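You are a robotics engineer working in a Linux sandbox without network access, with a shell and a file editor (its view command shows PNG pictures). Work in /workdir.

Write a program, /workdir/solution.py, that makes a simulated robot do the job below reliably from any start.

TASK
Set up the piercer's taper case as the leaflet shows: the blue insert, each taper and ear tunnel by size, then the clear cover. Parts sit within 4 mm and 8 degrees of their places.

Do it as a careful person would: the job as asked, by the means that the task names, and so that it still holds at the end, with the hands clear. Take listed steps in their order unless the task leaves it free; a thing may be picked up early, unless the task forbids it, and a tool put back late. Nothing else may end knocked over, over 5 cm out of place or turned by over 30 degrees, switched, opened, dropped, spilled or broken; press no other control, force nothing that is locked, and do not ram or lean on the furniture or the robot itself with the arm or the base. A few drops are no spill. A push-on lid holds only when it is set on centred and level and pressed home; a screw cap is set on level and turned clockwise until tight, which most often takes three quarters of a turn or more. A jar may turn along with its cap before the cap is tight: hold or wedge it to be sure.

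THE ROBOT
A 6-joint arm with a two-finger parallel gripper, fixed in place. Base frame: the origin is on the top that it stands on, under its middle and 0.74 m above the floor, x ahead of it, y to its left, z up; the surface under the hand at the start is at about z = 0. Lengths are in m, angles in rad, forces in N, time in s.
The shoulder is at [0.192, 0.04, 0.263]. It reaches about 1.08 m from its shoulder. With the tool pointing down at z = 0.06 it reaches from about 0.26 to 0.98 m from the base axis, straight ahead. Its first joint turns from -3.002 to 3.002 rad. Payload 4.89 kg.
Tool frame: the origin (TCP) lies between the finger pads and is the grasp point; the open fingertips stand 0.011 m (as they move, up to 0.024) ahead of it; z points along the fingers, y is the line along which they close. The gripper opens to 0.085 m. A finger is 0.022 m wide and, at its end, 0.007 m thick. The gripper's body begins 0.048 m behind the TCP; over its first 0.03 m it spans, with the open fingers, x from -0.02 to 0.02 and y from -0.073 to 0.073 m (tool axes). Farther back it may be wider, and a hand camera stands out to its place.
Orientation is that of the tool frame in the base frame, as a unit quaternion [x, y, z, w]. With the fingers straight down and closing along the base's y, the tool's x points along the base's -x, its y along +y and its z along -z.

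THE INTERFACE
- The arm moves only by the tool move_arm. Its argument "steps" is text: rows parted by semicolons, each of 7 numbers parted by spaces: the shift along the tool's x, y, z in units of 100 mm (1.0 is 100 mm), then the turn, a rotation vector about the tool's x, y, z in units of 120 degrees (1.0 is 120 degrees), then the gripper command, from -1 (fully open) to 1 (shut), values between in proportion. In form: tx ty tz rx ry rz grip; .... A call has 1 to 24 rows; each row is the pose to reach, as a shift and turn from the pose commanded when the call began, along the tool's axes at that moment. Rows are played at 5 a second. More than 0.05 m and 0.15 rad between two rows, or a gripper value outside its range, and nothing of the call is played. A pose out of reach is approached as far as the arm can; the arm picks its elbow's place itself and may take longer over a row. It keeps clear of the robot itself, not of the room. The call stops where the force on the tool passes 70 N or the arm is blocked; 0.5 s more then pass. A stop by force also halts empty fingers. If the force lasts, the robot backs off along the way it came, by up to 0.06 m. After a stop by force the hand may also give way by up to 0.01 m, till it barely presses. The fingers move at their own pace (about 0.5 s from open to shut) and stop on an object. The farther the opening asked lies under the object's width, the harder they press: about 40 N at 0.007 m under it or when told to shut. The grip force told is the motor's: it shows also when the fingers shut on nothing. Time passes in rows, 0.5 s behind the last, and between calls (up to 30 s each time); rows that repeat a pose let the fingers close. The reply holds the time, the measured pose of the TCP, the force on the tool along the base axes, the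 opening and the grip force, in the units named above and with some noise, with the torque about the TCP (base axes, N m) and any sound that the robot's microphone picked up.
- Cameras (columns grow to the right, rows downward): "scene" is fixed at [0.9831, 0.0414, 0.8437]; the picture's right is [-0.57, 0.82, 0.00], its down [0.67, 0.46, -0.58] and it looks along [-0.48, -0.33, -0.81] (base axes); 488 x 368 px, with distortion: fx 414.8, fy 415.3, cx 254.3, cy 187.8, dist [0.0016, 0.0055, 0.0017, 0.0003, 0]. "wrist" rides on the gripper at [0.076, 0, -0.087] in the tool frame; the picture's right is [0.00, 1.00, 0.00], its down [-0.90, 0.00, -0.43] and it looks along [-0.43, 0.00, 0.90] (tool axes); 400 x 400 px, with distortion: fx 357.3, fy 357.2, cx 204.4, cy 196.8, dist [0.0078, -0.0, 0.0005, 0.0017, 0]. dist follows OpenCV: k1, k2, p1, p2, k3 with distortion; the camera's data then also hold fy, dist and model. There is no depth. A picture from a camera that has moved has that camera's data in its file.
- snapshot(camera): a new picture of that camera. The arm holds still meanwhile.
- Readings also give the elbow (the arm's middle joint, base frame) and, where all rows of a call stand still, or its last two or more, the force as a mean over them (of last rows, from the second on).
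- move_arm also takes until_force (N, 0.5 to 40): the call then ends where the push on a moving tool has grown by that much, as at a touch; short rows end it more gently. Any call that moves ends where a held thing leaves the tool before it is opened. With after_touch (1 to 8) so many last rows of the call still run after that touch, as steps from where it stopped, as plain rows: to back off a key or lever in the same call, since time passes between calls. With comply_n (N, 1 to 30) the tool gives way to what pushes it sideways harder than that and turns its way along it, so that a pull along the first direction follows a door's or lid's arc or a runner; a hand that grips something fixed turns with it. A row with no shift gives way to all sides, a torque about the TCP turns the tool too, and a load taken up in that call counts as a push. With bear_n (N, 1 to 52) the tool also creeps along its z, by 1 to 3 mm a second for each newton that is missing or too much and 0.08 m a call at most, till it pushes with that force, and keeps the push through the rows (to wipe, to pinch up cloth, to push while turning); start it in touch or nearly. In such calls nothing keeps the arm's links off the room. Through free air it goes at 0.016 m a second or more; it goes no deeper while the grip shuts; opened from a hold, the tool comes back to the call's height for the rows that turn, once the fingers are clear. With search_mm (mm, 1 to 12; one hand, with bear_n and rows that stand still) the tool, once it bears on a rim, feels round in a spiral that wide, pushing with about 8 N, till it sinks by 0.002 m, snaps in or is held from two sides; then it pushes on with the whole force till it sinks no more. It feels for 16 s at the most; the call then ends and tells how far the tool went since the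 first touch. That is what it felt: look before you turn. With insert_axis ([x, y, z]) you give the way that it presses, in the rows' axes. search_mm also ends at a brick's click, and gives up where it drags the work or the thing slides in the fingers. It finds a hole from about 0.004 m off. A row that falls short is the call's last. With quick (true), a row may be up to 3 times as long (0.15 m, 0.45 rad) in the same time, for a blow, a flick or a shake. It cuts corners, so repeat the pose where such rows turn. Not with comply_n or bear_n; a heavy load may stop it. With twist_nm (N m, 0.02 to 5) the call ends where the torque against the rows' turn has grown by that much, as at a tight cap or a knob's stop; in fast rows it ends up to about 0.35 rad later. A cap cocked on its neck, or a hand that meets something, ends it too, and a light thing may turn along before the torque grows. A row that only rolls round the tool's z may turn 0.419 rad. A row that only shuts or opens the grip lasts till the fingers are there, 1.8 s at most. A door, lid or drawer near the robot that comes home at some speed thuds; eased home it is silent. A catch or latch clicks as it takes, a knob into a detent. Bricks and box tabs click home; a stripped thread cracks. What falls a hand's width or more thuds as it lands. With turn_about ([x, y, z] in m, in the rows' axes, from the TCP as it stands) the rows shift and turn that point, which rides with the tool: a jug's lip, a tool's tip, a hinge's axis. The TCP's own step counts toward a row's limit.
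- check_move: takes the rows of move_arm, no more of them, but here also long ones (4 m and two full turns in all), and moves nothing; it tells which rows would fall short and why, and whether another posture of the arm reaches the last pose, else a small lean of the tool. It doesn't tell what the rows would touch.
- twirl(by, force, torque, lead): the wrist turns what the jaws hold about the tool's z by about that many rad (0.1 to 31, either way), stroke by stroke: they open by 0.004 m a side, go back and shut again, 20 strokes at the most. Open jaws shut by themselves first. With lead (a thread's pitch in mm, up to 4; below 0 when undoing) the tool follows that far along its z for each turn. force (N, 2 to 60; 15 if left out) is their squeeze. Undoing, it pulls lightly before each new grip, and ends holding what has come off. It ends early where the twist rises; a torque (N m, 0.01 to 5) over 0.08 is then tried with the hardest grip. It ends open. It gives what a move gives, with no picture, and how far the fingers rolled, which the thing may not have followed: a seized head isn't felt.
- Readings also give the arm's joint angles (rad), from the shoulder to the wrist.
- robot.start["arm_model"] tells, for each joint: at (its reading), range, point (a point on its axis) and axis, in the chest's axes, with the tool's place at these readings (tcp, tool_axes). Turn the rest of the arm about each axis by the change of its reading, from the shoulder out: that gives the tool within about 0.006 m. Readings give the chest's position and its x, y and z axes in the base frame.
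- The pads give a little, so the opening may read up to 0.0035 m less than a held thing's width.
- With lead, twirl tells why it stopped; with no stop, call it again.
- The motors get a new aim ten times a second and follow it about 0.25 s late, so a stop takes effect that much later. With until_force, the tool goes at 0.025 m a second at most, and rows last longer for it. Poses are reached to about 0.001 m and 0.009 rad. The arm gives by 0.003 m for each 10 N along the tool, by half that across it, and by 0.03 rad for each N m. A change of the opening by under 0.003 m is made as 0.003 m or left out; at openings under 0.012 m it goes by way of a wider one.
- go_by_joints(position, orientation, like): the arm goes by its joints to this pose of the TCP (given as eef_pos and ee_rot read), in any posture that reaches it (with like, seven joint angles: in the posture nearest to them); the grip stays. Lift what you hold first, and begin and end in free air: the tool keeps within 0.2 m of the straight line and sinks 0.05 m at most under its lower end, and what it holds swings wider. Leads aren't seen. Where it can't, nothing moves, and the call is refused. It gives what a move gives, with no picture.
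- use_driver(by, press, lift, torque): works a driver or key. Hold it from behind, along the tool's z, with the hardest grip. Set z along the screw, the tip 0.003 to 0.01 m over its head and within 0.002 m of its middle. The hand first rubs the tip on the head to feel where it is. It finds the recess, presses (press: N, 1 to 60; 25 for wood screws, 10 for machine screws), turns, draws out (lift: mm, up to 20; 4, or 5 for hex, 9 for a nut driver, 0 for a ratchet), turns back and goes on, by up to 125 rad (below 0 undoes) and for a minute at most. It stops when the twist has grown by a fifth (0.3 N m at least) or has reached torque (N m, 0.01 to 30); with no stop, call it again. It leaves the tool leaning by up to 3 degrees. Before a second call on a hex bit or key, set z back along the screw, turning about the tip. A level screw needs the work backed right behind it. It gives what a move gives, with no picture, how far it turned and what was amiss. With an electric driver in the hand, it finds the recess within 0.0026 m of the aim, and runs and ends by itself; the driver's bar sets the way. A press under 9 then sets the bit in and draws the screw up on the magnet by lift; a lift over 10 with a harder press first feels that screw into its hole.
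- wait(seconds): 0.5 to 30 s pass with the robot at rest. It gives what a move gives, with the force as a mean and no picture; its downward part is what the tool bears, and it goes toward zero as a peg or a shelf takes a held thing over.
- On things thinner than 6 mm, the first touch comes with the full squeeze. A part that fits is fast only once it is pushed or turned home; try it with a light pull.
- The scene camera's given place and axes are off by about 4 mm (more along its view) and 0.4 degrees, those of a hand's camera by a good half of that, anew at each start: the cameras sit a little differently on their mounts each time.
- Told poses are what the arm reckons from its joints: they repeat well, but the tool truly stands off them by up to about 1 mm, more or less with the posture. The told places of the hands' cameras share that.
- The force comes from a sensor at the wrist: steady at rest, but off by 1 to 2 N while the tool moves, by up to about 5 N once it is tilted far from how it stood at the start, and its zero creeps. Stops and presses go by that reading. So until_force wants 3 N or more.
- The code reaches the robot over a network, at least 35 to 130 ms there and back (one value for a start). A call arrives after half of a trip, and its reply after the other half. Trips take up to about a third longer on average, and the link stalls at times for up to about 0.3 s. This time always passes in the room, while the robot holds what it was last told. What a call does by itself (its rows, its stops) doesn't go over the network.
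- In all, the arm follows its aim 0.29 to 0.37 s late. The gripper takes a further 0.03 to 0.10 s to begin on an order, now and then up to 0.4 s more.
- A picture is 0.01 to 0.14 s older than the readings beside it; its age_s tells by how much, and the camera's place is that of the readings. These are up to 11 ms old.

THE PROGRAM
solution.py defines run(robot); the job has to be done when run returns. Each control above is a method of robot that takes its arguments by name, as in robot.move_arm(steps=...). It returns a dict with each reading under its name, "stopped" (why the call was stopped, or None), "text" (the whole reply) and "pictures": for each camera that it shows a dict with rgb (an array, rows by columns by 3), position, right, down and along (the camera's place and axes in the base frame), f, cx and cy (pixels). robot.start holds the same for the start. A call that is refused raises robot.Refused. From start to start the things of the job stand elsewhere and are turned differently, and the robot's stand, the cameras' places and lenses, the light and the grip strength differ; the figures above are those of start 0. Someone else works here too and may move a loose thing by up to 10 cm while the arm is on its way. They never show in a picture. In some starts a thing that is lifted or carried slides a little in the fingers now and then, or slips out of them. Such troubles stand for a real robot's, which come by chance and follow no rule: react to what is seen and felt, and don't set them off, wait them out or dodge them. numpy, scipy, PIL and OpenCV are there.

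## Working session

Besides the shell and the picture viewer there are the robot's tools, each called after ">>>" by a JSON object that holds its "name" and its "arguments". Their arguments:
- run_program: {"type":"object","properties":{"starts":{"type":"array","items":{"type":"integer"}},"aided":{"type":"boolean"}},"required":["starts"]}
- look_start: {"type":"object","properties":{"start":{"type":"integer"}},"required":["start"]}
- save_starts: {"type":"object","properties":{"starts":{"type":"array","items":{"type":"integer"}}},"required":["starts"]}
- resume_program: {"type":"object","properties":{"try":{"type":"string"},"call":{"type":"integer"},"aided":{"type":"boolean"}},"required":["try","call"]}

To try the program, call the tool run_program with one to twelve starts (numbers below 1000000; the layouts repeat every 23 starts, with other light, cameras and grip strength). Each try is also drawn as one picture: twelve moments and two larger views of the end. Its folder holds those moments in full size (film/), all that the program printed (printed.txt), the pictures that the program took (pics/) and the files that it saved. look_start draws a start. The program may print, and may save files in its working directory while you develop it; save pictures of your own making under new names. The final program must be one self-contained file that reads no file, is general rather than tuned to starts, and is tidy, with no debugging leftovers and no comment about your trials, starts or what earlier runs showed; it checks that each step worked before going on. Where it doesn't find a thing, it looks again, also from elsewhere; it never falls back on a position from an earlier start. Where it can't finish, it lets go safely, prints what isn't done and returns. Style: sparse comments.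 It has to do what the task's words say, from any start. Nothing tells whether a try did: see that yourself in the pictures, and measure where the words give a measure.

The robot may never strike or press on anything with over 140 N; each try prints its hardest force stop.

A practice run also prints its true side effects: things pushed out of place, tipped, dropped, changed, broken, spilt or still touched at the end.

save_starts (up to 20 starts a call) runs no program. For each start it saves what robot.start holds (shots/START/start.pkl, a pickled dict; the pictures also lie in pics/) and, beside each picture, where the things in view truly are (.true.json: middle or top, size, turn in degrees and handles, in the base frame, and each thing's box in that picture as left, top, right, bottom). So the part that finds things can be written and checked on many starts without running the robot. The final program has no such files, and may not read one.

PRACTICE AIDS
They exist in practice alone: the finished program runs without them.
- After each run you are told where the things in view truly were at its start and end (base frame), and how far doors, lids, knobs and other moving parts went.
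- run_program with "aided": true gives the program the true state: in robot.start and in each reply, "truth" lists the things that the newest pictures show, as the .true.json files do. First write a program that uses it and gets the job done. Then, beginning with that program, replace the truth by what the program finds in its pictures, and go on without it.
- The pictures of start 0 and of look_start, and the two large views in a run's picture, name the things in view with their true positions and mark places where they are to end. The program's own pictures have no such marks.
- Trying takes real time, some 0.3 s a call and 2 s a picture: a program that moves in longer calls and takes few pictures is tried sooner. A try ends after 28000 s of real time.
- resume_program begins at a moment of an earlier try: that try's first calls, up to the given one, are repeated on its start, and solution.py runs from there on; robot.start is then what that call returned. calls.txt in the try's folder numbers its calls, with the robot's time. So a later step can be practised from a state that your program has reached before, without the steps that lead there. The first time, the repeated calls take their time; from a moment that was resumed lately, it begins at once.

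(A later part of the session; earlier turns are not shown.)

```bash
cd /workdir && cat src/c_view.py src/d_shape.py
```

```text
# ---------------------------------------------------------------- pictures

Tint = namedtuple("Tint", "hue strength pure")
CELL = 0.002
CHART_CORNER, CHART_SIZE = np.array([-0.1, -0.7]), (650, 520)
CHART_PLACES = CHART_CORNER + CELL * np.dstack(np.meshgrid(*map(np.arange, CHART_SIZE)))


def blur(image, sigma):
    return cv2.GaussianBlur(image, (0, 0), sigma)


def corners(low, high):
    return grid(*zip(low, high))


class Optics:
    """The hand camera's true seat and its colour cast."""

    def __init__(self, picture, tool):
        self.mount = Frame(camera_axes(picture).T @ (picture["position"] - tool.p), np.eye(3))
        self.casts = []

    @property
    def cast(self):
        return np.median(self.casts[:12], 0)


def camera_axes(picture):
    return Rotation.from_matrix(np.stack([picture[k] for k in ("right", "down", "along")], 1)).as_matrix()


class View:
    def __init__(self, picture, tool, width, optics):
        self.rgb, self.tool, self.optics = picture["rgb"], tool, optics
        self.seat = Frame(tool.p, camera_axes(picture))
        self.f = picture["f"]
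        self.scale = np.array([self.f, picture.get("fy", self.f)])
        self.centre = np.array([picture["cx"], picture["cy"]])
        self.dist = picture.get("dist", np.zeros(5))
        self.clear = np.pad(np.ones(np.subtract(self.rgb.shape[:2], 6), np.uint8), 3)
        self.hide([tool(corners(*box)) for box in hand_boxes(width)[:-2]], 22 if width > 0.08 else 1)
        colours = self.rgb[self.clear > 0][::7] + np.float32(1)
        self.level = np.median(colours)
        optics.casts.append(np.median(colours / colours.mean(1, keepdims=True), 0))
        self.layers = {}

    @property
    def camera(self):
        return self.seat @ self.optics.mount

    def project(self, points):
        local = self.camera.inv()(points)
        x, y = np.moveaxis(local[..., :2] / np.maximum(local[..., 2:], 0.01), -1, 0).clip(-2, 2)
        k1, k2, p1, p2, _ = self.dist
        r2 = x * x + y * y
        k = 1 + k1 * r2 + k2 * r2 * r2 + 2 * (p1 * y + p2 * x)
        return np.stack([x * k + p2 * r2, y * k + p1 * r2], -1) * self.scale + self.centre

    def hide(self, hulls, margin):
        for hull in hulls:
            outline = cv2.convexHull(np.round(self.project(hull)).astype(np.int32))
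            cv2.fillConvexPoly(self.clear, outline, 0)
            cv2.polylines(self.clear, [outline], True, 0, 2 * margin)

    def without(self, hulls):
        view = copy.copy(self)
        view.clear = self.clear.copy()
        view.hide(hulls, 3)
        return view

    def shows(self, pixels):
        u, v = np.moveaxis(np.round(pixels).astype(int), -1, 0)
        return self.clear[v.clip(0, len(self.clear) - 1), u.clip(0, self.clear.shape[1] - 1)] > 0

    def layer(self, tint):
        """Per pixel: how much of the tint it has, then the logarithms of red, green and blue."""
        if tint not in self.layers:
            image = blur(self.rgb / (self.optics.cast * self.level).astype(np.float32), 0.6)
            r, g, b = cv2.split(image)
            chroma = (r - (g + b) / 2 + 0.866j * (g - b)) * np.exp(-1j * np.radians(tint.hue))
            if tint.pure:
                amount = np.maximum(chroma.real - 1.5 * np.abs(chroma.imag), 0)
            else:
                amount = blur(chroma.real * g / (g * g + 0.2), 0.7)
            self.layers = {tint: np.dstack([amount / tint.strength, np.log(image + 0.08)]).astype(np.float32)}
        return self.layers[tint]

    def darkness(self, size):
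        """How much darker each pixel is than the ground round it."""
        brightness = self.layer(WARM)[..., 1:].max(2)
        return cv2.morphologyEx(brightness, cv2.MORPH_BLACKHAT, np.ones((size, size), np.uint8))


def chart(views, paint, heights):
    """Lays paint(view) on level planes; gives the mean over the views, at the height where it is least."""
    images = [np.dstack([paint(view) * view.clear, view.clear]).astype(np.float32) for view in views]
    means = []
    for z in heights:
        total = 0
        for view, image in zip(views, images):
            world = view.camera.inv()
            lens = np.r_[np.c_[np.diag(view.scale), view.centre], [[0, 0, 1]]]
            plane = np.c_[world.R[:, :2] * CELL, world(np.r_[CHART_CORNER, z])]
            total = total + cv2.warpPerspective(image, lens @ plane, CHART_SIZE,
                                                flags=cv2.INTER_LINEAR | cv2.WARP_INVERSE_MAP)
        means.append(total[..., 0] / (total[..., 1] + 0.05))
    return np.min(means, 0)


def peaks(score, count, apart):
    """The best cells of a chart."""
    score = score.copy()
    for _ in range(count):
        cell = cv2.minMaxLoc(score)[3]
        yield cell[::-1]
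        cv2.circle(score, cell, int(apart / CELL), -1e3, -1)


WARM = Tint(45, 0.05, False)
TEAL = Tint(165, 0.03, False)
COLOURS = [Tint(hue, 0.4, True) for hue in (274, 213, 144, 43, 337)] + [WARM]


# ---------------------------------------------------------------- the things

# Edges: the thing's tint ends, anything changes, it is darker inside, a dark line, a bright line.
TINT, STEP, SHADE, LINE, GLEAM = range(5)
COLUMNS = np.array([-88, -56, -22, 13, 49, 86]) * MM
FLOOR, PEG_ROW, INSERT_ROW = np.array([4, -24, 22]) * MM


class Edges(namedtuple("Edges", "points tangents outward kinds")):
    def where(self, keep):
        return Edges(*(part[keep] for part in self))


def join(parts):
    return Edges(*map(np.concatenate, zip(*parts)))


def spokes(count):
    angles = (np.arange(count) + 0.5) * 2 * np.pi / count
    return np.c_[np.cos(angles), np.sin(angles), 0 * angles]


def circle(centre, radius, kind, rise=0.0, count=24):
    out = spokes(count)
    return Edges(centre + radius * out, np.cross(UP, out), out + rise * UP, np.full(count, kind))


def segment(a, b, outward, kind, pitch):
    count = max(2, int(np.linalg.norm(b - a) / pitch))
    points = a + np.outer((np.arange(count) + 0.5) / count, b - a)
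    return Edges(points, np.tile(b - a, (count, 1)), np.tile(outward, (count, 1)), np.full(count, kind))


def rectangle(centre, half, kind, pitch):
    ends = centre + np.array([[1, 1, 0], [-1, 1, 0], [-1, -1, 0], [1, -1, 0]]) * np.r_[half[:2], 0]
    return join([segment(a, b, np.cross(b - a, UP), kind, pitch) for a, b in zip(ends, np.roll(ends, -1, 0))])


def box_outline(low, high, eye, kind, pitch):
    """The edges of a box that part the faces turned to the eye from the others."""
    faces = [(axis, side, np.eye(3)[axis] * (2 * side - 1)) for axis in range(3) for side in (0, 1)]
    seen = [(eye - (low, high)[side]) @ normal > 0 for _, side, normal in faces]
    parts = []
    for (i, s, first), front in zip(faces, seen):
        for (j, t, second), also in zip(faces, seen):
            if front and not also and i != j:
                ends = np.array([low, high])
                ends[:, i], ends[:, j] = ends[s, i], ends[t, j]
                parts.append(segment(*ends, first + second, kind, pitch))
    return join(parts)


def box_skin(low, high, pitch):
    points = grid(*(np.linspace(a, b, int((b - a) / pitch) + 2) for a, b in zip(low, high)))
    return points[np.any((points == low) | (points == high), 1)]


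class Shape:
    """Its origin is the middle of its underside. A part is gripped over its width at the height middle,
    with the fingertips at the height tips, and goes into its seat by depth, under the force push.
    A fit of the quality plain is believed anywhere, one of faint where the thing is expected.
    It rights itself from a tilt of steady."""
    round = steel = False
    plain, faint, steady, viewing_height = 0.3, 0.22, 0.1, 0.28


class Block(Shape):
    turns = np.radians(np.arange(0, 180, 3))

    def __init__(self, size, tint, shade):
        self.size, self.tint, self.shade = np.array(size) * MM, tint, shade
        self.high = self.size * [0.5, 0.5, 1]
        self.low = self.high - self.size
        self.hull = corners(self.low, self.high)
        self.skin = box_skin(self.low, self.high, 5 * MM)

    def edges(self, eye):
        return box_outline(self.low, self.high, eye, TINT, 6 * MM)

    def chart(self, views):
        return chart(views, self.paint, (0, self.size[2]))

    def paint(self, view):
        return (view.layer(self.tint)[..., 0] - self.shade).clip(-0.4, 0.4)

    def pattern(self, points):
        """What the chart should and should not show round the origin."""
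        outside = np.max(np.abs(points) - self.high[:2], -1)
        return outside < 0, (outside > 0) & (outside < 12 * MM)


class Insert(Block):
    turns = np.radians(np.arange(0, 360, 3))
    width, middle, tips, depth = np.array([38, 11, 7, 5]) * MM
    plain, faint, push = 0.6, 0.4, 45

    def __init__(self):
        super().__init__((214, 38, 15), COLOURS[1], 0.7)

    def edges(self, eye):
        holes = [circle([x, 0, self.size[2]], (5.3 + i) * MM, SHADE) for i, x in enumerate(COLUMNS)]
        return join([box_outline(self.low, self.high, eye, TINT, 4 * MM), *holes])


class Case(Block):
    turns = Insert.turns

    def __init__(self):
        super().__init__((242, 116, 14), WARM, 0)
        ribs = rectangle([0, INSERT_ROW, 7.5 * MM], np.array([109.5, 21.5]) * MM, GLEAM, 5 * MM)
        parts = [ribs.where(np.any(np.abs(ribs.points[:, :2] - [0, INSERT_ROW]) < [0.098, 0.013], 1)),
                 rectangle(12 * MM * UP, np.array([119.7, 56.6]) * MM, GLEAM, 7 * MM)]
        walls = self.skin[np.any(np.abs(self.skin[:, :2]) == self.high[:2], 1) | (self.skin[:, 2] == 0)]
        skin = [walls.clip([-1, -1, FLOOR], 1), parts[0].points]
        for i, x in enumerate(COLUMNS):
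            label = np.array([x, -44 * MM, FLOOR + 0.3 * MM])
            peg = circle([x, PEG_ROW, self.size[2]], (2 + i) * MM, STEP, count=8 + 3 * i)
            letters = rectangle(label + np.array([5.1, -0.45, 0]) * MM, np.array([6.4, 1.9]) * MM, SHADE, 1.2 * MM)
            digits = rectangle(label + np.array([-7.6, 0.05, 0]) * MM, np.array([3.5, 2.55]) * MM, SHADE, 1.5 * MM)
            parts += [peg, letters, digits]
            skin.append(peg.points)
        self.marks, self.skin = join(parts), np.concatenate(skin)

    def edges(self, eye):
        return self.marks

    def chart(self, views):
        return chart(views, lambda view: view.darkness(7).clip(0, 0.3), [7 * MM])

    def pattern(self, points):
        gap = KDTree(self.marks.points[:, :2]).query(points)[0]
        return gap < 4 * MM, (gap > 6 * MM) & (gap < 20 * MM)


class LinedCase(Case):
    """The case with the insert in it."""
    plain, faint, seat = 0.45, 0.3, np.array([0, INSERT_ROW, FLOOR])

    def __init__(self):
        super().__init__()
        self.insert = Insert()
        self.tint = self.insert.tint

    def edges(self, eye):
        lining = self.insert.edges(eye - self.seat)
        aside = np.any(np.abs(self.marks.points - self.seat)[:, :2] > self.insert.high[:2] + 8 * MM, 1)
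        return join([self.marks.where(aside), lining._replace(points=lining.points + self.seat)])

    def chart(self, views):
        return self.insert.chart(views)

    def pattern(self, points):
        return self.insert.pattern(points - self.seat[:2])


class Rack(Block):
    def __init__(self):
        super().__init__((172, 116, 6), WARM, 0.6)

    def add_cups(self, feet):
        """A cup is as wide as the taper with its foot in it needs; an empty one counts as the widest."""
        for cup in grid([-55.5, 0, 55.5], [-29, 29], [0]) * MM:
            number = min([5, *np.flatnonzero(np.linalg.norm(feet - cup, axis=1) < 0.015)])
            rim = cup + (9.3 + number) * MM * spokes(24)
            self.skin = np.r_[self.skin, rim + 12 * MM * UP, rim + 18 * MM * UP]


class Cover(Block):
    width, middle, tips, depth = np.array([16, 108, 101, 10]) * MM
    push = 10

    def __init__(self):
        super().__init__((233, 107, 90), TEAL, 0.6)
        handle = np.array([[-26, -8, 90], [26, 8, 116]]) * MM
        self.hull = np.r_[self.hull, corners(*handle)]
        self.skin = np.r_[self.skin, box_skin(*handle, 5 * MM)]

    def edges(self, eye):
        handle = rectangle(116 * MM * UP, np.array([23.5, 5.5]) * MM, STEP, 1.2 * MM)
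        return join([super().edges(eye), handle])


class Leaflet(Block):
    """It stands like a tent, with the printed side toward its -y."""
    turns = Insert.turns

    def __init__(self):
        super().__init__((420, 193, 265), WARM, 0.6)
        skin = box_skin(self.low - [0.03, 0, 0], self.high + [0.03, 0, 0], 12 * MM)
        self.hull, self.skin = (np.c_[p[:, 0], p[:, 1] * (1 - p[:, 2] / self.size[2]), p[:, 2]] for p in (self.hull, skin))

    def edges(self, eye):
        feet, ridge = self.hull[[0, 4]], self.hull[[1, 5]]
        sides = [segment(a, b, a * [1, 0, 0], TINT, 8 * MM) for a, b in zip(feet, ridge)]
        return join([segment(*feet, feet.mean(0), TINT, 8 * MM), *sides])

    def chart(self, views):
        return chart(views, self.paint, [0])

    def pattern(self, points):
        front = points[..., 1] < self.low[1] + 0.03
        return [part & front for part in super().pattern(points)]


class Round(Shape):
    """A turned shape, given by heights and radii in mm."""
    round, bore, viewing_height = True, 0.0, 0.22

    def __init__(self, number, heights, radii):
        self.number, self.tint = number, COLOURS[number]
        self.steel = self.tint is WARM
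        self.heights, self.radii = np.array(heights) * MM, np.array(radii) * MM
        self.length = self.heights[-1]
        levels = np.linspace(0, self.length, int(self.length / 0.004) + 1)
        self.hull = self.skin = np.concatenate([self.radius(z) * spokes(12) + z * UP for z in levels])

    def radius(self, z):
        return np.interp(z, self.heights, self.radii)

    def contour(self, eye, levels, kind):
        """The lines along which the side turns away from the eye."""
        r = self.radius(levels)
        slope = (self.radius(levels + 1e-4) - r) / 1e-4
        cosine = (r + slope * (eye[2] - levels)) / (np.hypot(*eye[:2]) + 1e-9)
        sides = []
        for angle in heading(eye) + np.outer([1, -1], np.arccos(cosine.clip(-1, 1))):
            out = np.c_[np.cos(angle), np.sin(angle), 0 * angle]
            side = Edges(r[:, None] * out + np.outer(levels, UP), slope[:, None] * out + UP, out, np.full(len(r), kind))
            sides.append(side.where(np.abs(cosine) < 0.95))
        return join(sides)

    def visible(self, edges, eye):
        """Leaves out what the shape hides itself, and outline that lies in front of it."""
        probes = edges.points + 0.4 * MM * unit(edges.outward) * np.where(edges.kinds == SHADE, -1, 1)[:, None]
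        steps = np.linspace(-1, 1, 60) ** 3 * 1.2 * self.length
        x, y, z = (probes[:, None] + steps[:, None] * unit(eye - probes)[:, None]).T
        r = np.hypot(x, y)
        solid = (z > 0) & (z < self.length) & (r < self.radius(z)) & (r > self.bore)
        return edges.where(~solid[steps > 0].any(0) & ~(solid.any(0) & (edges.kinds == TINT)))


class Taper(Round):
    middle, tips, depth = np.array([24, 17.5, 15]) * MM
    plain, faint, steady = 0.36, 0.15, 0.16

    def __init__(self, number):
        super().__init__(number, (0, 32, 69.3 + 2.8 * number), (5 + number, 5 + number, 2.1))
        self.width = (11.7 + 2 * number) * MM

    def edges(self, eye):
        side = STEP if self.steel else TINT
        levels = np.r_[13, 16, 24, 32.5:self.length / MM:5] * MM
        rings = [circle(z * MM * UP, self.width / 2 - 0.4 * MM, LINE) for z in (20.5, 28.5)]
        tip = circle(self.length * UP, self.radii[-1], side, 1, 8)
        return self.visible(join([self.contour(eye, levels, side), tip, *rings]), eye)


class Tunnel(Round):
    middle, tips, depth = np.array([8, 1.5, 10]) * MM
    plain, faint, steady = 0.48, 0.3, 0.46

    def __init__(self, number):
        super().__init__(number, (0, 4, 12, 16), np.array([6.85, 5, 5, 6.85]) + number)
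        self.width, self.bore = 2 * self.radii[0], (4.05 + number) * MM

    def edges(self, eye):
        side = STEP if self.steel else TINT
        parts = [self.contour(eye, np.array([2, 5, 7, 9, 11, 14]) * MM, side)]
        for z, rise in ((0, -1), (self.length, 1)):
            parts += [circle(z * UP, self.width / 2, side, rise), circle(z * UP, self.bore, SHADE, -rise)]
        return self.visible(join(parts), eye)
```

```bash
cd /workdir && cat src/e_fit.py src/f_find.py src/z_dev.py; cat dev.py t7.py mkresume.py build.sh; ls runs | tail -30
```

```text
# ---------------------------------------------------------------- fitting a shape to pictures

Fit = namedtuple("Fit", "frame quality")


class Trace:
    """A shape's edges as one view should show them."""

    def __init__(self, shape, frame, view):
        camera = view.camera
        edges = shape.edges(frame.inv()(camera.p))
        self.view, self.image, self.kinds = view, view.layer(shape.tint), edges.kinds
        self.points = frame(edges.points)
        normals = unit(np.cross(edges.tangents @ frame.R.T, self.points - camera.p))
        self.normals = normals * np.sign(np.sum(normals * (edges.outward @ frame.R.T), 1, keepdims=True))
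        flat = self.normals @ camera.R[:, :2]
        self.across = unit(flat)
        self.pixel = (self.points - camera.p) @ camera.R[:, 2] * np.linalg.norm(flat, axis=1) / view.f
        self.pixels = view.project(self.points)
        self.shown = view.shows(self.pixels)

    def respond(self, pixels):
        """How plainly each edge shows at these pixels; 1 is plain."""
        span = np.where(self.kinds >= LINE, np.maximum(1.8, 1.5 * MM / (np.abs(self.pixel) + 1e-6)), 1.2)
        inner, middle, outer = (cv2.remap(self.image, (pixels + (k * span)[:, None] * self.across).astype(np.float32),
                                          None, cv2.INTER_LINEAR) for k in (-1, 0, 1))
        inside, on, outside = (np.maximum(np.maximum(s[..., 1], s[..., 2]), s[..., 3]) for s in (inner, middle, outer))
        change = inner - outer
        return np.choose(self.kinds, [change[..., 0] / 0.6, np.linalg.norm(change[..., 1:], axis=-1) / 0.35,
                                      (outside - inside) / 0.2, (np.minimum(inside, outside) - on) / 0.15,
                                      (on - np.maximum(inside, outside)) / 0.15])

    def offsets(self, reach):
        """How far outward each edge really lies, and how sure that is."""
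        steps = np.arange(-reach - 1, reach + 1.1, 0.33)[:, None]
        response = self.respond(self.pixels + steps[..., None] * self.across)
        best = np.argmax(np.tanh(response / 2) * np.exp(-0.3 * (steps / reach) ** 2), 0)
        top = response[best, np.arange(len(best))]
        share = np.maximum(response - 0.7 * top, 0) * (np.abs(steps - steps[best, 0]) < 1.5)
        offset = (share * steps).sum(0) / (share.sum(0) + 1e-9)
        return offset, np.tanh(np.maximum(top, 0)) ** 2 * self.shown * (np.abs(offset) < reach)


def facing(views, shape, frame):
    return [view for view in views if view.shows(view.project(frame(shape.skin[::7]))).mean() > 0.15]


def slide(shape, frame, views, reach=0.0, step=1.5 * MM):
    """The best of all level shifts of a frame within reach."""
    steps = np.arange(-int(reach / step), int(reach / step) + 1) * step
    shifts = grid(steps, steps, [0.0])
    total, count = np.zeros(len(shifts)), 20.0
    for view in views:
        trace = Trace(shape, frame, view)
        pixels = view.project(trace.points + shifts[:, None])
        shown = view.shows(pixels)
        total, count = total + (np.tanh(trace.respond(pixels)) * shown).sum(1), count + shown.sum(1)
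    best = np.argmax(total / count)
    return Fit(frame.moved(shifts[best]), (total / count)[best])


def refine(shape, seed, views, spread, axes=np.eye(3), reaches=(4, 3, 2, 1.5, 1.5), mount_spread=None):
    """Pulls a frame onto the edges in the views. Spread is how far it is free to shift (mm) and to
    turn (degrees) about the axes; with mount_spread the camera's seat is corrected along with it."""
    freedom = np.r_[spread, np.zeros(6) if mount_spread is None else mount_spread]
    freedom = freedom * np.tile(np.repeat([MM, np.radians(1)], 3), 2)
    pivot = seed(shape.hull.mean(0))
    frame, change = seed, np.zeros(12)
    for reach in reaches if views else ():
        rows, misses, weights = [], [], []
        for view in views:
            trace, camera = Trace(shape, frame, view), view.camera
            offset, sure = trace.offsets(reach)
            n, points = trace.normals, trace.points
            rows.append(np.c_[n @ axes, np.cross(points - pivot, n) @ axes, -n @ camera.R,
                              -np.cross(points - camera.p, n) @ camera.R] * freedom / trace.pixel[:, None])
            misses.append(offset)
            weights.append(sure)
        J, miss, sure = map(np.concatenate, (rows, misses, weights))
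        step, weight = np.zeros(12), sure
        for _ in range(4):
            step = np.linalg.solve(J.T * weight @ J + np.eye(12), J.T * weight @ miss - change)
            weight = sure / (1 + ((miss - J @ step) / (0.3 * reach)) ** 2)
        change += step
        shift, turn, _, _ = (change * freedom).reshape(4, 3)
        turn = rot(axes @ turn)
        frame = Frame(pivot + axes @ shift + turn @ (seed.p - pivot), turn @ seed.R)
        if mount_spread is not None:
            _, _, shift, turn = (step * freedom).reshape(4, 3)
            views[0].optics.mount = views[0].optics.mount @ Frame(shift, rot(turn))
    return slide(shape, frame, views)


def best_of(fits):
    return max(fits, key=lambda fit: fit.quality, default=Fit(None, -1.0))


def calibrate(shape, frame, views):
    """Finds the camera's seat from views of one thing with the wrist rolled differently."""
    optics, seen, turns = views[0].optics, [], np.radians([0, -0.8, 0.8, -1.6, 1.6])
    for view in views:
        tries = [frame.moved(z * MM * UP, turn * UP) for z in range(-9, 10, 3) for turn in turns]
        rough = best_of(slide(shape, start, [view], 14 * MM, 1.2 * MM) for start in tries)
        seen.append(refine(shape, rough.frame, [view], (2, 2, 3, 0, 0, 1)).frame)
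        frame, turns = Frame(frame.p, seen[-1].R), [0.0]
    rows = np.concatenate([np.c_[np.eye(3)[:, :2], -view.seat.R] for view in views])
    both = np.linalg.lstsq(rows, np.concatenate([own.p - frame.p for own in seen]), rcond=None)[0]
    optics.mount = optics.mount.moved(both[2:])
    return refine(shape, frame.moved(np.r_[both[:2], 0]), views, (3, 3, 0, 0, 0, 1),
                  reaches=(3, 3, 2, 2, 1.5, 1.5), mount_spread=[2] * 3 + [0.2] * 3)


# ---------------------------------------------------------------- finding things

LEVEL = np.array([1, 1, 0, 0, 0, 1])
FREE = np.array([3, 3, 2, 8, 8, 8])


def standing(place, z, yaw=0.0):
    return Frame(np.r_[place[:2], z], spin(yaw))


def tilt(frame):
    return np.arccos(np.clip(frame.R[2, 2], -1, 1))


def block_seeds(shape, views, count):
    """Where the shape's pattern matches the chart best."""
    image = shape.chart(views)
    half = int((np.hypot(*shape.high[:2]) + 0.02) / CELL)
    steps = np.arange(-half, half + 1) * CELL
    wanted, unwanted = shape.pattern(np.dstack(np.meshgrid(steps, steps)))
    pattern = blur((wanted / wanted.sum() - unwanted / unwanted.sum()).astype(np.float32), 0.8)
    best, yaws = np.full_like(image, -9), np.zeros_like(image)
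    for yaw in shape.turns:
        turned = cv2.warpAffine(pattern, cv2.getRotationMatrix2D((half, half), -np.degrees(yaw), 1), pattern.shape)
        score = cv2.filter2D(image, -1, turned, borderType=cv2.BORDER_CONSTANT)
        yaws[score > best] = yaw
        best = np.maximum(best, score)
    return [standing(CHART_PLACES[cell], 0, yaws[cell]) for cell in peaks(best, count, 0.03)]


def settle_block(shape, seed, views, reach, turns=(0,)):
    views = facing(views, shape, seed)
    rough = best_of(slide(shape, seed.moved(0, np.radians(turn) * UP), views, reach) for turn in turns)
    return refine(shape, rough.frame, views, 3 * LEVEL)


def round_seeds(shape, views, lying, area):
    """Spots of the shape's colour; for steel, dark spots or a standing taper's dark rings."""
    height = shape.width / 2 if lying else shape.middle + 3 * MM
    radius, ringed = shape.width / 2 / CELL, isinstance(shape, Taper)
    if shape.steel:
        image = chart(views, lambda view: view.darkness(7 if ringed else 21).clip(0, 0.6), [height])
    else:
        image = chart(views, lambda view: view.layer(shape.tint)[..., 0].clip(0, 1), [height])
    if shape.steel and ringed and not lying:
        r = np.hypot(*np.mgrid[-15:16, -15:16])
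        ring, beyond = np.exp(-(r - radius) ** 2), (r > 1.5 * radius) & (r < 15)
        score = cv2.filter2D(image, -1, ring / ring.sum() - beyond / beyond.sum())
    else:
        score = blur(image, 0.7 * radius) - (1 + shape.steel) * blur(image, 2 * radius)
    return [CHART_PLACES[cell] for cell in peaks(score * area, 8, 0.02) if score[cell] > 0.005]


def resting(shape, place, floor, lean=0.0, yaw=0.0):
    """The shape with its middle over a place, leaning that much toward yaw, and touching the floor."""
    R = spin(yaw) @ rot([0, lean, 0])
    return Frame(np.r_[place[:2] - shape.middle * R[:2, 2], floor - (shape.hull @ R[2]).min()], R)


def settle_round(shape, place, views, floors, reach, lying):
    if isinstance(shape, Taper):
        leans = [(np.pi / 2, yaw) for yaw in np.arange(32) * np.pi / 16] if lying else [(0, 0)]
    elif lying:
        leans = [(np.pi / 2, yaw) for yaw in np.arange(8) * np.pi / 8]
    else:
        leans = [(0, 0)] + [(0.4, yaw) for yaw in np.arange(6) * np.pi / 3]
    seeds = [resting(shape, place, floor, *lean) for floor in floors for lean in leans]
    views = facing(views, shape, seeds[0])
    rough = sorted((slide(shape, seed, views, reach, max(1.5 * MM, reach / 9)) for seed in seeds),
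                   key=lambda fit: -fit.quality)
    fit = best_of(refine(shape, fit.frame, views, FREE, reaches=(3, 2, 2, 1.5, 1.5))
                  for fit in rough[:3] if fit.quality > 0.1)
    if fit.frame is None:
        return fit
    if tilt(fit.frame) < 0.6:
        floor = min(floors, key=lambda z: abs(z - fit.frame.p[2]))
        plumb = refine(shape, standing(fit.frame(shape.middle * UP), floor), views, 2 * LEVEL)
        propped = len(floors) > 1 and tilt(fit.frame) > 0.14
        fit = plumb if plumb.quality > fit.quality - (0.03 if propped else 0.12) else fit
    if shape.steel and isinstance(shape, Taper):
        clutter = np.mean([slide(shape, fit.frame.moved(4 * MM * aside), views).quality for aside in spokes(8)])
        return Fit(fit.frame, fit.quality - clutter)
    return fit




# ======== dev logging
import pickle as _pk, time as _time, functools as _ft, traceback as _tb
_LOG = open('log.txt', 'w')
np.set_printoptions(precision=1, suppress=True, linewidth=200)
_S = dict(calls=0, truth={}, job=None, depth=0, shots=[])
def log(*a):
    print(f"[{_S['calls']}]" + ' ' * _S['depth'], *a, file=_LOG, flush=True)
def _key(t):
    n = t['name']; w = round(t['size'][0] * 1000)
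    return {'taper': f'{w-2} mm taper', 'ear tunnel': f'{w-4} mm ear tunnel', 'taper case': 'case', 'taper insert': 'insert', 'case cover': 'cover', 'drip board': 'board', 'drying rack': 'rack'}.get(n, n)
def _note(r):
    for t in r.get('truth', []) or []:
        k = _key(t); old = _S['truth'].get(k)
        if old and k != 'twine reel' and np.linalg.norm(np.subtract(old['centre'], t['centre'])) > 0.0025 and not (_S['job'] and _S['job'].load and _S['job'].load.name == k):
            log('TRUTH', k, 'moved', old['centre'], '->', t['centre'], 'tilt', t['tilt'])
        _S['truth'][k] = t
class _Robot:
    def __init__(s, r): s.r = r; s.start = r.start; s.Refused = r.Refused; _note(r.start)
    def __getattr__(s, n):
        def f(**k):
            _S['calls'] += 1; r = getattr(s.r, n)(**k); _note(r)
            if n == 'snapshot':
                j = _S['job']
                _S['shots'].append(dict(call=_S['calls'], pic=r['pictures'][k['camera']], tool=tuple(j.arm.tool), width=j.arm.width, mount=tuple(j.optics.mount), truth=dict(_S['truth']), stack=[x.name for x in _tb.extract_stack()][-8:-1],
                    grip=j.load and tuple(j.grip), placed=[t.name for t in j.things if t.placed], opening=j.arm.opening, spots=j.spots, load=j.load and j.load.name, held=j.load and tuple(j.held), frames={t.name: tuple(t.frame) for t in j.things if t.frame is not None}))
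            elif n == 'check_move':
                if 'fall short' in r['text']: log('CHECK', r['text'][:200])
            elif r.get('stopped') and 'as much as was asked' in r['stopped']: pass
            elif r.get('stopped') or 'out of reach' in r['text'] or not r['text'].startswith('time'):
                log('STOP', r.get('stopped'), '|', [l for l in r['text'].split('\n') if 'reach' in l], 'F', r.get('contact_force'), 'T', r.get('wrist_torque'))
            if 'sound' in r['text'] or 'heard' in r['text']: log('SOUND', [l for l in r['text'].split('\n') if 'sound' in l or 'heard' in l])
            return r
        return f
def _fr(thing, f):
    if f is None: return 'None'
    sh = thing.shape; top = sh.length if sh.round else sh.hull[:, 2].max(); c = f(top / 2 * UP)
    s = f"({c[0]*1e3:.1f},{c[1]*1e3:.1f},{c[2]*1e3:.1f}) " + (f"tilt {np.degrees(tilt(f)):.0f}" if sh.round else f"yaw {np.degrees(heading(f.R[:,0])):.1f} tilt {np.degrees(tilt(f)):.1f}")
    t = _S['truth'].get(thing.name)
    if t: s += f" err {(c - t['centre'])*1e3} true " + (f"tilt {t['tilt']}" if sh.round else f"yaw {t['yaw']} tilt {t['tilt']}")
    return s
def _po(p): return f"({p.p[0]*1e3:.1f},{p.p[1]*1e3:.1f},{p.p[2]*1e3:.1f}) yaw {np.degrees(p.yaw):.0f} lean {np.degrees(p.lean):.0f}"
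def _wrap(cls, name, after=None, enter=False):
    if not hasattr(cls, name): return
    old = getattr(cls, name)
    def new(self, *a, **k):
        if enter: log(name, *[x.name for x in a if isinstance(x, Thing)], f"t={_S['job'].arm.reading['time']} cpu={_time.process_time():.0f}"); _S['depth'] += 1
        try: r = old(self, *a, **k)
        except Trouble as e:
            if not getattr(e, 'told', 0): e.told = 1; log('TROUBLE in', name, ':', e)
            raise
        finally:
            if enter: _S['depth'] -= 1
        if after: after(self, r, *a, **k)
        return r
    setattr(cls, name, new)
for _n in ('install', 'take_stock', 'review', 'pick', 'place', 'survey'): _wrap(Job, _n, None, True)
_wrap(Job, 'set_down')
_wrap(Job, 'way_to', lambda j, r, *a: (j.load or not r) and log('way', r and (len(r), f'level {j.room(j.arm.width, load=True).height(r[-1])*1e3:.0f}')))
_wrap(Job, 'locate', lambda j, r, t, *a: log('located', t.name, _fr(t, t.frame)))
_wrap(Job, 'settle', lambda j, r, t, *a: t.guide and log(' settle', t.name, f'q {r.quality:.2f}', _fr(t, r.frame)))
_wrap(Job, 'calibrate', lambda j, r: log('calibrated', r, j.optics.mount.p * 1e3, _fr(j.case, j.case.frame)))
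_wrap(Job, 'tuck', lambda j, r, s: log('tucked', j.arm.reading['contact_force'], j.arm.reading['wrist_torque']))
_wrap(Job, 'release', lambda j, r: log('released'))
_wrap(Job, 'seated', lambda j, r, t, *a: log('seated', t.name, r, f"q {_S['fit'].quality:.2f}", _fr(t, t.frame), 'off', (t.goal.inv() @ t.frame).p * 1e3))
_wrap(Job, 'choose', lambda j, r, room, o, least, ample: least < 0.01 and (log('chose', _po(r), f'gap {room.hand_gap(r)*1e3:.1f}') if r else log('chose nothing')))
_wrap(Arm, 'press', lambda a, r, f: log('press', f, f'{(r - _S["job"].seat(a.pose.yaw).p[2])*1e3:.1f}', a.reading['contact_force']))
_wrap(Arm, 'feel', lambda a, r, pose, *x, **k: log('feel', r, 'off', (a.tool.p - pose.p) * 1e3, 'mrad', rotvec(pose.frame.R.T @ a.tool.R) * 1e3, 'F', a.reading['contact_force'], 'T', a.reading['wrist_torque']))
_wrap(Arm, 'set_opening', lambda a, r, o: log(f'opening {o*1e3:.1f} -> {a.width*1e3:.1f}', a.reading['grasp_force']))
_refine = refine
def refine(*a, **k):
    _S['fit'] = _refine(*a, **k); return _S['fit']
def _held(j): return f"{j.held.p*1e3} lean {np.degrees(upright_lean(j.load.shape, j.held)):.1f}"
_wrap(Job, 'track', lambda j, r, t, *a: log('track', t.name, r, f"q {_S['fit'].quality:.2f}", _fr(t, t.frame)))
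_wrap(Job, 'check_hold', lambda j, r, *a: log('hold', f"slid {(j.held.p - j.grip.p)[2]*1e3:.1f}", _held(j), f'w {j.arm.width*1e3:.1f}', _fr(j.load, j.arm.tool @ j.held)))
_search = Job.search
def _s(self, thing, *a, **k):
    for fit in _search(self, thing, *a, **k):
        log('search', thing.name, f'q {fit.quality:.2f}', _fr(thing, fit.frame), f'cpu={_time.process_time():.0f}'); yield fit
Job.search = _s
_init = Job.__init__
def _i(self, robot): _S['job'] = self; _init(self, robot)
Job.__init__ = _i
_run = run
def run(robot):
    try: (_resumed if '_resumed' in globals() else _run)(_Robot(robot))
    except BaseException:
        log(_tb.format_exc()); raise
    finally:
        log('end', _S['job'].arm.reading['time'], f'cpu={_time.process_time():.0f}'); _pk.dump(_S['shots'], open('shots.pkl', 'wb'))
import pickle,glob,sys,time,numpy as np,cv2
from mont import mont
from ds import data
import os
for f in ('a_head','b_arm','c_view','d_shape','e_fit','f_find','g_plan','h_job'):
    if os.path.exists(f'/workdir/src/{f}.py'): exec(compile(open(f'/workdir/src/{f}.py').read(),f'/workdir/src/{f}.py','exec'))
np.set_printoptions(precision=2,suppress=True,linewidth=200)
S=(46,47,50,51,55,58,61,62,64,66)
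def tool_of(r): return Frame(np.array(r['eef_pos']),Rotation.from_quat(r['ee_rot']).as_matrix())
def load(s,d=None):
    d=d or data(s); sh=d['shots']
    o=Optics(sh[0]['pic'],tool_of(sh[0]['reading'])); V={}
    for x in sh: V.setdefault(x['tag'],[]).append(View(x['pic'],tool_of(x['reading']),x['reading']['width'],o))
    return d,o,V
def gray(a,lo,hi): return cv2.cvtColor(np.clip((a-lo)/(hi-lo)*255,0,255).astype(np.uint8),cv2.COLOR_GRAY2RGB)
def level(x,y,z,yaw): return Frame(np.array([x,y,z],float),spin(yaw))
def tframe(t,shape):
    c=np.array(t['centre']); yaw=np.radians(t['yaw'])
    if not shape.round: return level(c[0],c[1],max(0,c[2]-t['size'][2]/2) if c[2]-t['size'][2]/2>.002 else 0,yaw)
    R=spin(yaw)@rot([0,np.radians(t['tilt']),0]); return Frame(c-R[:,2]*shape.length/2,R)
def overlay(view,items,centre=None,half=None,out=400):
    if centre is None: c=np.array([199.5,199.5]); half=200
    else: c=view.project(centre)
    k=out/(2*half); M=np.array([[k,0,out/2-k*c[0]],[0,k,out/2-k*c[1]]])
    im=cv2.warpAffine(view.rgb,M,(out,out),flags=cv2.INTER_CUBIC)
    for shape,frame in items:
        tr=Trace(shape,frame,view)
        for p,kd,sh in zip(tr.pixels,tr.kinds,tr.shown):
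            q=M@np.r_[p,1]
            if sh: cv2.circle(im,tuple(int(v*16) for v in q),18,[(255,255,0),(0,255,0),(255,0,0),(0,255,255),(255,0,255)][kd],-1,cv2.LINE_AA,4)
    return im
def ortho(view,frame,z,w,h,res):
    u=(np.arange(int(w/res))+.5)*res-w/2; v=h/2-(np.arange(int(h/res))+.5)*res
    U,Vv=np.meshgrid(u,v); uv=view.project(frame(np.stack([U,Vv,0*U+z],-1)))
    return cv2.remap(view.rgb/(view.optics.cast*view.level).astype(np.float32),uv.astype(np.float32),None,cv2.INTER_CUBIC),view.shows(uv)
def calibrated(s,fresh=False):
    d,o,V=load(s); C=Case(); f=tframe(d['truth']['taper case'],C); v=V['taper case']
    if os.path.exists(f'cache/{s}.pkl') and not fresh:
        m,f,q=pickle.load(open(f'cache/{s}.pkl','rb')); o.mount=Frame(*m); f=Frame(*f)
    else:
        f,q=calibrate(C,f,v); pickle.dump((tuple(o.mount),tuple(f),q),open(f'cache/{s}.pkl','wb'))
    return d,o,V,f,q
def rundir(tag): return sorted(glob.glob(f'/workdir/runs/*{tag}'))[-1]
def shots(tag):
    S=pickle.load(open(rundir(tag)+'/shots.pkl','rb'))
    o=Optics(S[0]['pic'],Frame(*S[0]['tool'])); o.mount=Frame(*S[-1]['mount'])
    for x in S:
        x['view']=View(x['pic'],Frame(*x['tool']),x['width'],o); x['frames']={k:Frame(*f) for k,f in x['frames'].items()}
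    return S
class _R: pass
def job_at(S,k=-1):
    r=_R(); r.start=pickle.load(open('/workdir/shots/0/start.pkl','rb')); j=Job(r); j.optics=S[0]['view'].optics
    for t in j.things: t.frame=S[k]['frames'].get(t.name)
    return j
def key(t):
    n = t['name']; w = round(t['size'][0] * 1000)
    return {'taper': f'{w-2} mm taper', 'ear tunnel': f'{w-4} mm ear tunnel', 'taper case': 'case', 'taper insert': 'insert', 'case cover': 'cover', 'drip board': 'board', 'drying rack': 'rack'}.get(n, n)
from dev import *
X=shots(sys.argv[1]); calls=list(map(int,sys.argv[2:]))
ims=[cv2.resize(x['view'].rgb,None,fx=1.5,fy=1.5,interpolation=cv2.INTER_CUBIC) for x in X if x['call'] in calls]
mont(ims,3,'m.png')
# usage: mkresume.py runtag snapshotcall bodyfile ; resume at call snapshotcall-1 (a move)
import sys,pickle,glob,base64,subprocess,numpy as np
tag,call,body=sys.argv[1],int(sys.argv[2]),open(sys.argv[3]).read()
from dev import shots,rundir
X=shots(tag); x=[x for x in X if x['call']==call][0]
st=pickle.load(open('/workdir/shots/0/start.pkl','rb'))
L=lambda f:[np.asarray(a).tolist() for a in f]
x0=[y for y in X if y.get('spots') is not None]; x0=(x0 or X)[0]; feet=L([x0['frames']['rack'].inv()(x0['frames'][f'{10+2*i} mm taper'].p) for i in range(6)]) if 'rack' in x0['frames'] else []
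state=dict(feet=feet,frames={k:L(f) for k,f in x['frames'].items()},mount=L(x['mount']),casts=L(X[0]['view'].optics.casts[:12]),load=x['load'],held=x['held'] and L(x['held']),
  placed=x.get('placed',[]),opening=x.get('opening',x['width']-.008 if x['load'] else x['width']),spots=L(x['spots']) if x.get('spots') is not None else None,model=st['arm_model'],pic={k:np.asarray(st['pictures']['wrist'][k]).tolist() for k in ('position','right','down','along')})
subprocess.run(['./build.sh'])
open('solution.py','a').write(f'''
_STATE = {state!r}
def _resumed(robot):
    F = lambda f: Frame(*map(np.array, f)); s = _STATE
    robot.start = dict(robot.start, arm_model=s['model'], pictures=dict(wrist=s['pic'])); _S['calls'] = {call-1}
    j = Job(robot); j.optics.mount = F(s['mount']); j.optics.casts = s['casts']; j.arm.opening = s['opening']; j.spots = np.array(s['spots'])
    for t in j.things:
        t.frame = F(s['frames'][t.name]) if t.name in s['frames'] else None; t.placed = t.name in s['placed']
        if t.name == s['load']: j.load, j.held, j.grip = t, F(s['held']), F(s['held'])
    T = {{t.name: t for t in j.things}}; a = j.arm
    if j.rack.frame is not None: j.rack.shape.add_cups(np.array(s['feet']))
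    j.take_stock = lambda: None
    if j.insert.placed: j.case.shape = LinedCase()
''' + ''.join('    '+l+'\n' for l in body.split('\n')))
print('resume',rundir(tag).split('/')[-1],'at',call-1)
#!/bin/sh
cd /workdir
if [ "$1" = final ]; then cat src/[a-h]_*.py > solution.py; else cat src/[a-h]_*.py src/z_dev.py > solution.py; fi
python3 -c "import ast;ast.parse(open('solution.py').read())" && wc -l solution.py
012_start2
012_start9
013_start1
014_start1
015_start0
015_start1
015_start10
015_start11
015_start2
015_start3
015_start4
015_start5
015_start6
015_start7
015_start8
015_start9
016_start2
017_start0
018_start12
018_start13
018_start14
018_start15
018_start16
018_start17
018_start18
018_start19
018_start2
018_start20
018_start21
018_start22
```

```bash
cd /workdir && tail -50 runs/018_start17/log.txt | cut -c1-260; tail -12 runs/018_start17/calls.txt | cut -c1-400; grep -h CHECK runs/018_start21/log.txt | head -3
```

```text
           ~~~~~~~~~~~~^^
Refused: row 1 steps farther than a row can; nothing moved

During handling of the above exception, another exception occurred:

Traceback (most recent call last):
  File "solution.py", line 1574, in run
    try: (_resumed if '_resumed' in globals() else _run)(_Robot(robot))
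         ~~~~~~~~~~~~~~~~~~~~~~~~~~~~~~~~~~~~~~~~~~~~~~~^^^^^^^^^^^^^^^
  File "solution.py", line 1483, in run
    job.withdraw()
    ~~~~~~~~~~~~^^
  File "solution.py", line 1469, in withdraw
    self.set_down()
    ~~~~~~~~~~~~~^^
  File "solution.py", line 1536, in new
    try: r = old(self, *a, **k)
             ~~~^^^^^^^^^^^^^^^
  File "solution.py", line 1405, in set_down
    self.release()
    ~~~~~~~~~~~~^^
  File "solution.py", line 1536, in new
    try: r = old(self, *a, **k)
             ~~~^^^^^^^^^^^^^^^
  File "solution.py", line 1314, in release
    self.lift()
    ~~~~~~~~~^^
  File "solution.py", line 1082, in lift
    self.arm.move(top)
    ~~~~~~~~~~~~~^^^^^
  File "solution.py", line 199, in move
    why = self.play(batch + batch[-1:])
  File "solution.py", line 191, in play
    self.read(self.robot.move_arm(steps=self.steps(frames), **options))
              ~~~~~~~~~~~~~~~~~~~^^^^^^^^^^^^^^^^^^^^^^^^^^^^^^^^^^^^^
  File "solution.py", line 1510, in f
    _S['calls'] += 1; r = getattr(s.r, n)(**k); _note(r)
                          ~~~~~~~~~~~~~~~^^^^^
Refused: row 1 steps farther than a row can; nothing moved

[86] end 134.1 cpu=46
73 119.0 s move_arm
74 119.2 s check_move
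75 122.1 s move_arm
76 122.2 s snapshot
77 123.7 s move_arm
78 123.8 s snapshot
79 125.3 s move_arm
80 127.4 s move_arm
81 129.2 s move_arm
82 131.1 s move_arm
83 132.3 s move_arm
84 134.1 s move_arm
[68]   CHECK would fall short: row 5, 6, 7 (row 5: joint 6 at its end (1 is at the shoulder); short by 0.004 m and 1.728 rad; another posture of the arm reaches the last pose)
[69]   CHECK would fall short: row 5, 6, 7, 8 (row 5: joint 6 at its end (1 is at the shoulder); short by 0.001 m and 1.763 rad; another posture of the arm reaches the last pose)
[70]   CHECK would fall short: row 6, 7, 8 (row 6: joint 6 at its end (1 is at the shoulder); short by 0.002 m and 1.71 rad; another posture of the arm reaches the last pose)
```

```bash
cd /workdir && for s in 12 13 14 15 16 17 18 19 20 21 22 2; do echo "== $s"; grep -E "TROUBLE|STOP|^\[[0-9]*\] end" runs/018_start$s/log.txt | grep -v "no free way" | cut -c1-170 | head -14; done
```

```text
== 12
[813] end 895.7 cpu=93
== 13
[662] end 854.0 cpu=91
== 14
[831] end 1046.7 cpu=83
== 15
[109]   STOP stopped in row 3: the force on the tool passed its limit at 71 N (the readings are from after the stop); the commanded pose is now the measured one | [] F [-
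[247]  STOP None | ['out of reach, approached as far as the arm can: row 9 (row 9: joint 3 at its end (1 is at the shoulder); short by 0.002 m and 0.14 rad)'] F [-0.1, -0
[247]  TROUBLE in locate : the move ended early (out of reach)
[264]   STOP stopped in row 9: the held thing left the tool; the commanded pose is now the measured one | [] F [0.0, -0.4, 0.4] T [0.06, 0.04, 0.0]
[264]   TROUBLE in place : the move ended early (stopped in row 9: the held thing left the tool)
[417]   STOP stopped in row 2: the force on the tool passed its limit at 79 N (the readings are from after the stop); the commanded pose is now the measured one | [] F [-
[417]   TROUBLE in pick : the move ended early (stopped in row 2: the force on the tool passed its limit at 79 N (the readings are from after the stop))
[431]   STOP stopped in row 2: the force on the tool passed its limit at 73 N (the readings are from after the stop); the commanded pose is now the measured one | [] F [0
[431]   TROUBLE in pick : the move ended early (stopped in row 2: the force on the tool passed its limit at 73 N (the readings are from after the stop))
[482]  STOP stopped in row 18: the force on the tool passed its limit at 93 N (the readings are from after the stop); the commanded pose is now the measured one | [] F [-
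[482]  TROUBLE in set_down : the move ended early (stopped in row 18: the force on the tool passed its limit at 93 N (the readings are from after the stop))
[636]  STOP stopped in row 23: the force on the tool passed its limit at 92 N (the readings are from after the stop); the commanded pose is now the measured one | [] F [-
[636]  TROUBLE in set_down : the move ended early (stopped in row 23: the force on the tool passed its limit at 92 N (the readings are from after the stop))
[800] end 1023.5 cpu=98
== 16
[108]   STOP stopped in row 4: the force on the tool passed its limit at 78 N (the readings are from after the stop); the commanded pose is now the measured one | [] F [-
[277]  STOP None | ['out of reach, approached as far as the arm can: row 9 (row 9: joint 3 at its end (1 is at the shoulder); short by 0.002 m and 0.07 rad)'] F [-0.3, -1
[277]  TROUBLE in locate : the move ended early (out of reach)
[463]   TROUBLE in pick : something is in the way at the 12 mm ear tunnel
[817] end 1057.5 cpu=105
== 17
[80]   STOP stopped in row 5: the held thing left the tool; the commanded pose is now the measured one | [] F [-0.1, 0.1, -0.7] T [0.01, -0.01, -0.03]
[86] end 134.1 cpu=46
== 18
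[144]   TROUBLE in pick : the insert is no longer where it was
[1073] end 1255.6 cpu=118
== 19
[738] end 878.2 cpu=104
== 20
[750] end 936.7 cpu=80
== 21
[91]   TROUBLE in pick : the insert is no longer where it was
[262] STOP stopped in row 5: the held thing left the tool; the commanded pose is now the measured one | [] F [0.4, 0.0, 0.0] T [0.01, 0.04, 0.02]
[262] TROUBLE in set_down : the move ended early (stopped in row 5: the held thing left the tool)
[392] end 312.7 cpu=71
== 22
[283]  TROUBLE in install : the 14 mm taper does not stay in its place
[365]   STOP stopped in row 3: the held thing left the tool; the commanded pose is now the measured one | [] F [-0.6, -0.1, 0.3] T [-0.02, -0.07, 0.03]
[365]   TROUBLE in place : the move ended early (stopped in row 3: the held thing left the tool)
[536]   TROUBLE in pick : there is no room for the fingers at the 18 mm taper
[643]   TROUBLE in pick : something is in the way at the 18 mm taper
[683]   TROUBLE in pick : there is no room for the fingers at the 18 mm taper
[698]   TROUBLE in pick : something is in the way at the 18 mm taper
[714]   TROUBLE in pick : something is in the way at the 18 mm taper
[754]   TROUBLE in pick : there is no room for the fingers at the 18 mm taper
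[768]   TROUBLE in pick : something is in the way at the 18 mm taper
[784]   TROUBLE in pick : something is in the way at the 18 mm taper
[820]   TROUBLE in pick : something is in the way at the 18 mm taper
[821] end 1074.2 cpu=388
== 2
[925]   STOP stopped in row 5: the held thing left the tool; the commanded pose is now the measured one | [] F [-0.1, 0.2, 0.2] T [-0.02, -0.03, -0.03]
[925]   TROUBLE in place : the move ended early (stopped in row 5: the held thing left the tool)
[1513]   TROUBLE in pick : something is in the way at the 14 mm ear tunnel
[1666]   TROUBLE in pick : something is in the way at the 16 mm ear tunnel
[1828]   TROUBLE in pick : something is in the way at the 18 mm ear tunnel
[1877]   TROUBLE in pick : the 20 mm ear tunnel is no longer where it was
[2126]   TROUBLE in pick : the 20 mm ear tunnel was not gripped
[2325]   STOP stopped in row 2: the held thing left the tool; the commanded pose is now the measured one | [] F [0.5, -0.1, -0.3] T [0.02, 0.07, -0.01]
[2325]   TROUBLE in place : the move ended early (stopped in row 2: the held thing left the tool)
[2669]   TROUBLE in pick : the 20 mm ear tunnel is no longer where it was
[2896]   TROUBLE in pick : the 20 mm ear tunnel is no longer where it was
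[3093]   TROUBLE in pick : the 20 mm ear tunnel is no longer where it was
[3271]   TROUBLE in pick : the 20 mm ear tunnel is no longer where it was
[3487]   TROUBLE in pick : the 20 mm ear tunnel is no longer where it was
```

```bash
cd /workdir && grep -v "^  File\|^    \|^ *~\|CHECK" runs/018_start17/log.txt | sed -n '/install/,/Traceback/p' | cut -c1-240 | head -50; echo; grep -v CHECK runs/018_start15/log.txt | awk -F'[][]' '$2>=95 && $2<=125' | cut -c1-240
```

```text
[58] install insert t=97.1 cpu=45
[67]   settle insert q 0.92 (640.7,-356.3,7.5) yaw -176.6 tilt 0.0 err [-0.3 -0.3 -0.5] true yaw -177.0 tilt 0
[67]  located insert (640.7,-356.3,7.5) yaw -176.6 tilt 0.0 err [-0.3 -0.3 -0.5] true yaw -177.0 tilt 0
[67]  pick insert t=109.3 cpu=46
[67]   chose (640.7,-356.3,29.5) yaw 3 lean 0 gap 21.6
[70]   track insert True q 0.90 (641.1,-356.2,7.5) yaw -176.6 tilt 0.0 err [ 0.1 -0.2 -0.5] true yaw -177.0 tilt 0
[72]   feel False off [0.8 0.1 0.7] mrad [0.  0.  2.8] F [-0.5, -0.2, 0.6] T [0.02, -0.08, 0.01]
[73]   opening 0.0 -> 38.0 35.9
[73]  place insert t=119.0 cpu=46
[73]   chose (642.8,-232.2,34.2) yaw -9 lean -0 gap 6.5
[74]   way (2, 'level 55')
[76]   hold slid 0.0 [ 0.8  0.  30.2] lean 0.0 w 38.0 (641.3,-231.8,62.2) yaw 171.4 tilt 0.2 err [0.3 0.2 0.2] true yaw 172.0 tilt 0
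[76]   track case True q 0.82 (645.5,-210.3,7.0) yaw 171.4 tilt 0.0 err [ 0.5 -0.3  0. ] true yaw 171.0 tilt 0
[78]   hold slid -0.0 [ 0.8  0.  30.2] lean -0.0 w 38.0 (642.2,-232.2,51.4) yaw 171.4 tilt 0.3 err [ 0.2 -0.2 -0.6] true yaw 172.0 tilt 0
[78]   track case True q 0.82 (645.3,-210.2,7.0) yaw 171.4 tilt 0.0 err [ 0.3 -0.2  0. ] true yaw 171.0 tilt 0
[80]   STOP stopped in row 5: the held thing left the tool; the commanded pose is now the measured one | [] F [-0.1, 0.1, -0.7] T [0.01, -0.01, -0.03]
[85] TRUTH insert moved [0.643, -0.23, 0.014] -> [0.643, -0.233, 0.013] tilt 4
[85] opening 14.0 -> 13.7 0.0
[86] Traceback (most recent call last):

[95]   way (2, 'level 55')
[97]   hold slid -0.0 [ 0.4  0.  29.7] lean -0.2 w 38.1 (593.6,-165.1,62.7) yaw 92.3 tilt 0.3 err [-0.4 -0.1  0.7] true yaw 92.0 tilt 0
[97]   track case True q 0.78 (615.8,-163.9,7.0) yaw 92.3 tilt 0.0 err [-0.2  0.1  0. ] true yaw 92.0 tilt 0
[99]   hold slid 0.0 [ 0.4  0.  29.7] lean -0.2 w 38.1 (593.9,-164.1,51.5) yaw 92.3 tilt 0.3 err [-0.1 -0.1  0.5] true yaw 92.0 tilt 0
[99]   track case True q 0.73 (615.8,-163.9,7.0) yaw 92.3 tilt 0.0 err [-0.2  0.1  0. ] true yaw 92.0 tilt 0
[105]   tucked [0.1, 1.4, -0.3] [-0.27, 0.08, 0.02]
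[106]   feel True off [-0.2  0.2  1.6] mrad [ 4.2 -2.5  2.6] F [0.0, 0.1, -2.4] T [0.14, -0.02, -0.02]
[109]   STOP stopped in row 3: the force on the tool passed its limit at 71 N (the readings are from after the stop); the commanded pose is now the measured one | [] F [-0.6, 0.5, 0.6] T [0.07, 0.0, 0.06]
[110]   press 45 -2.2 [-1.0, 0.1, 2.6]
[111]   opening 44.1 -> 44.3 0.0
[112]   released
[124]  way None
```

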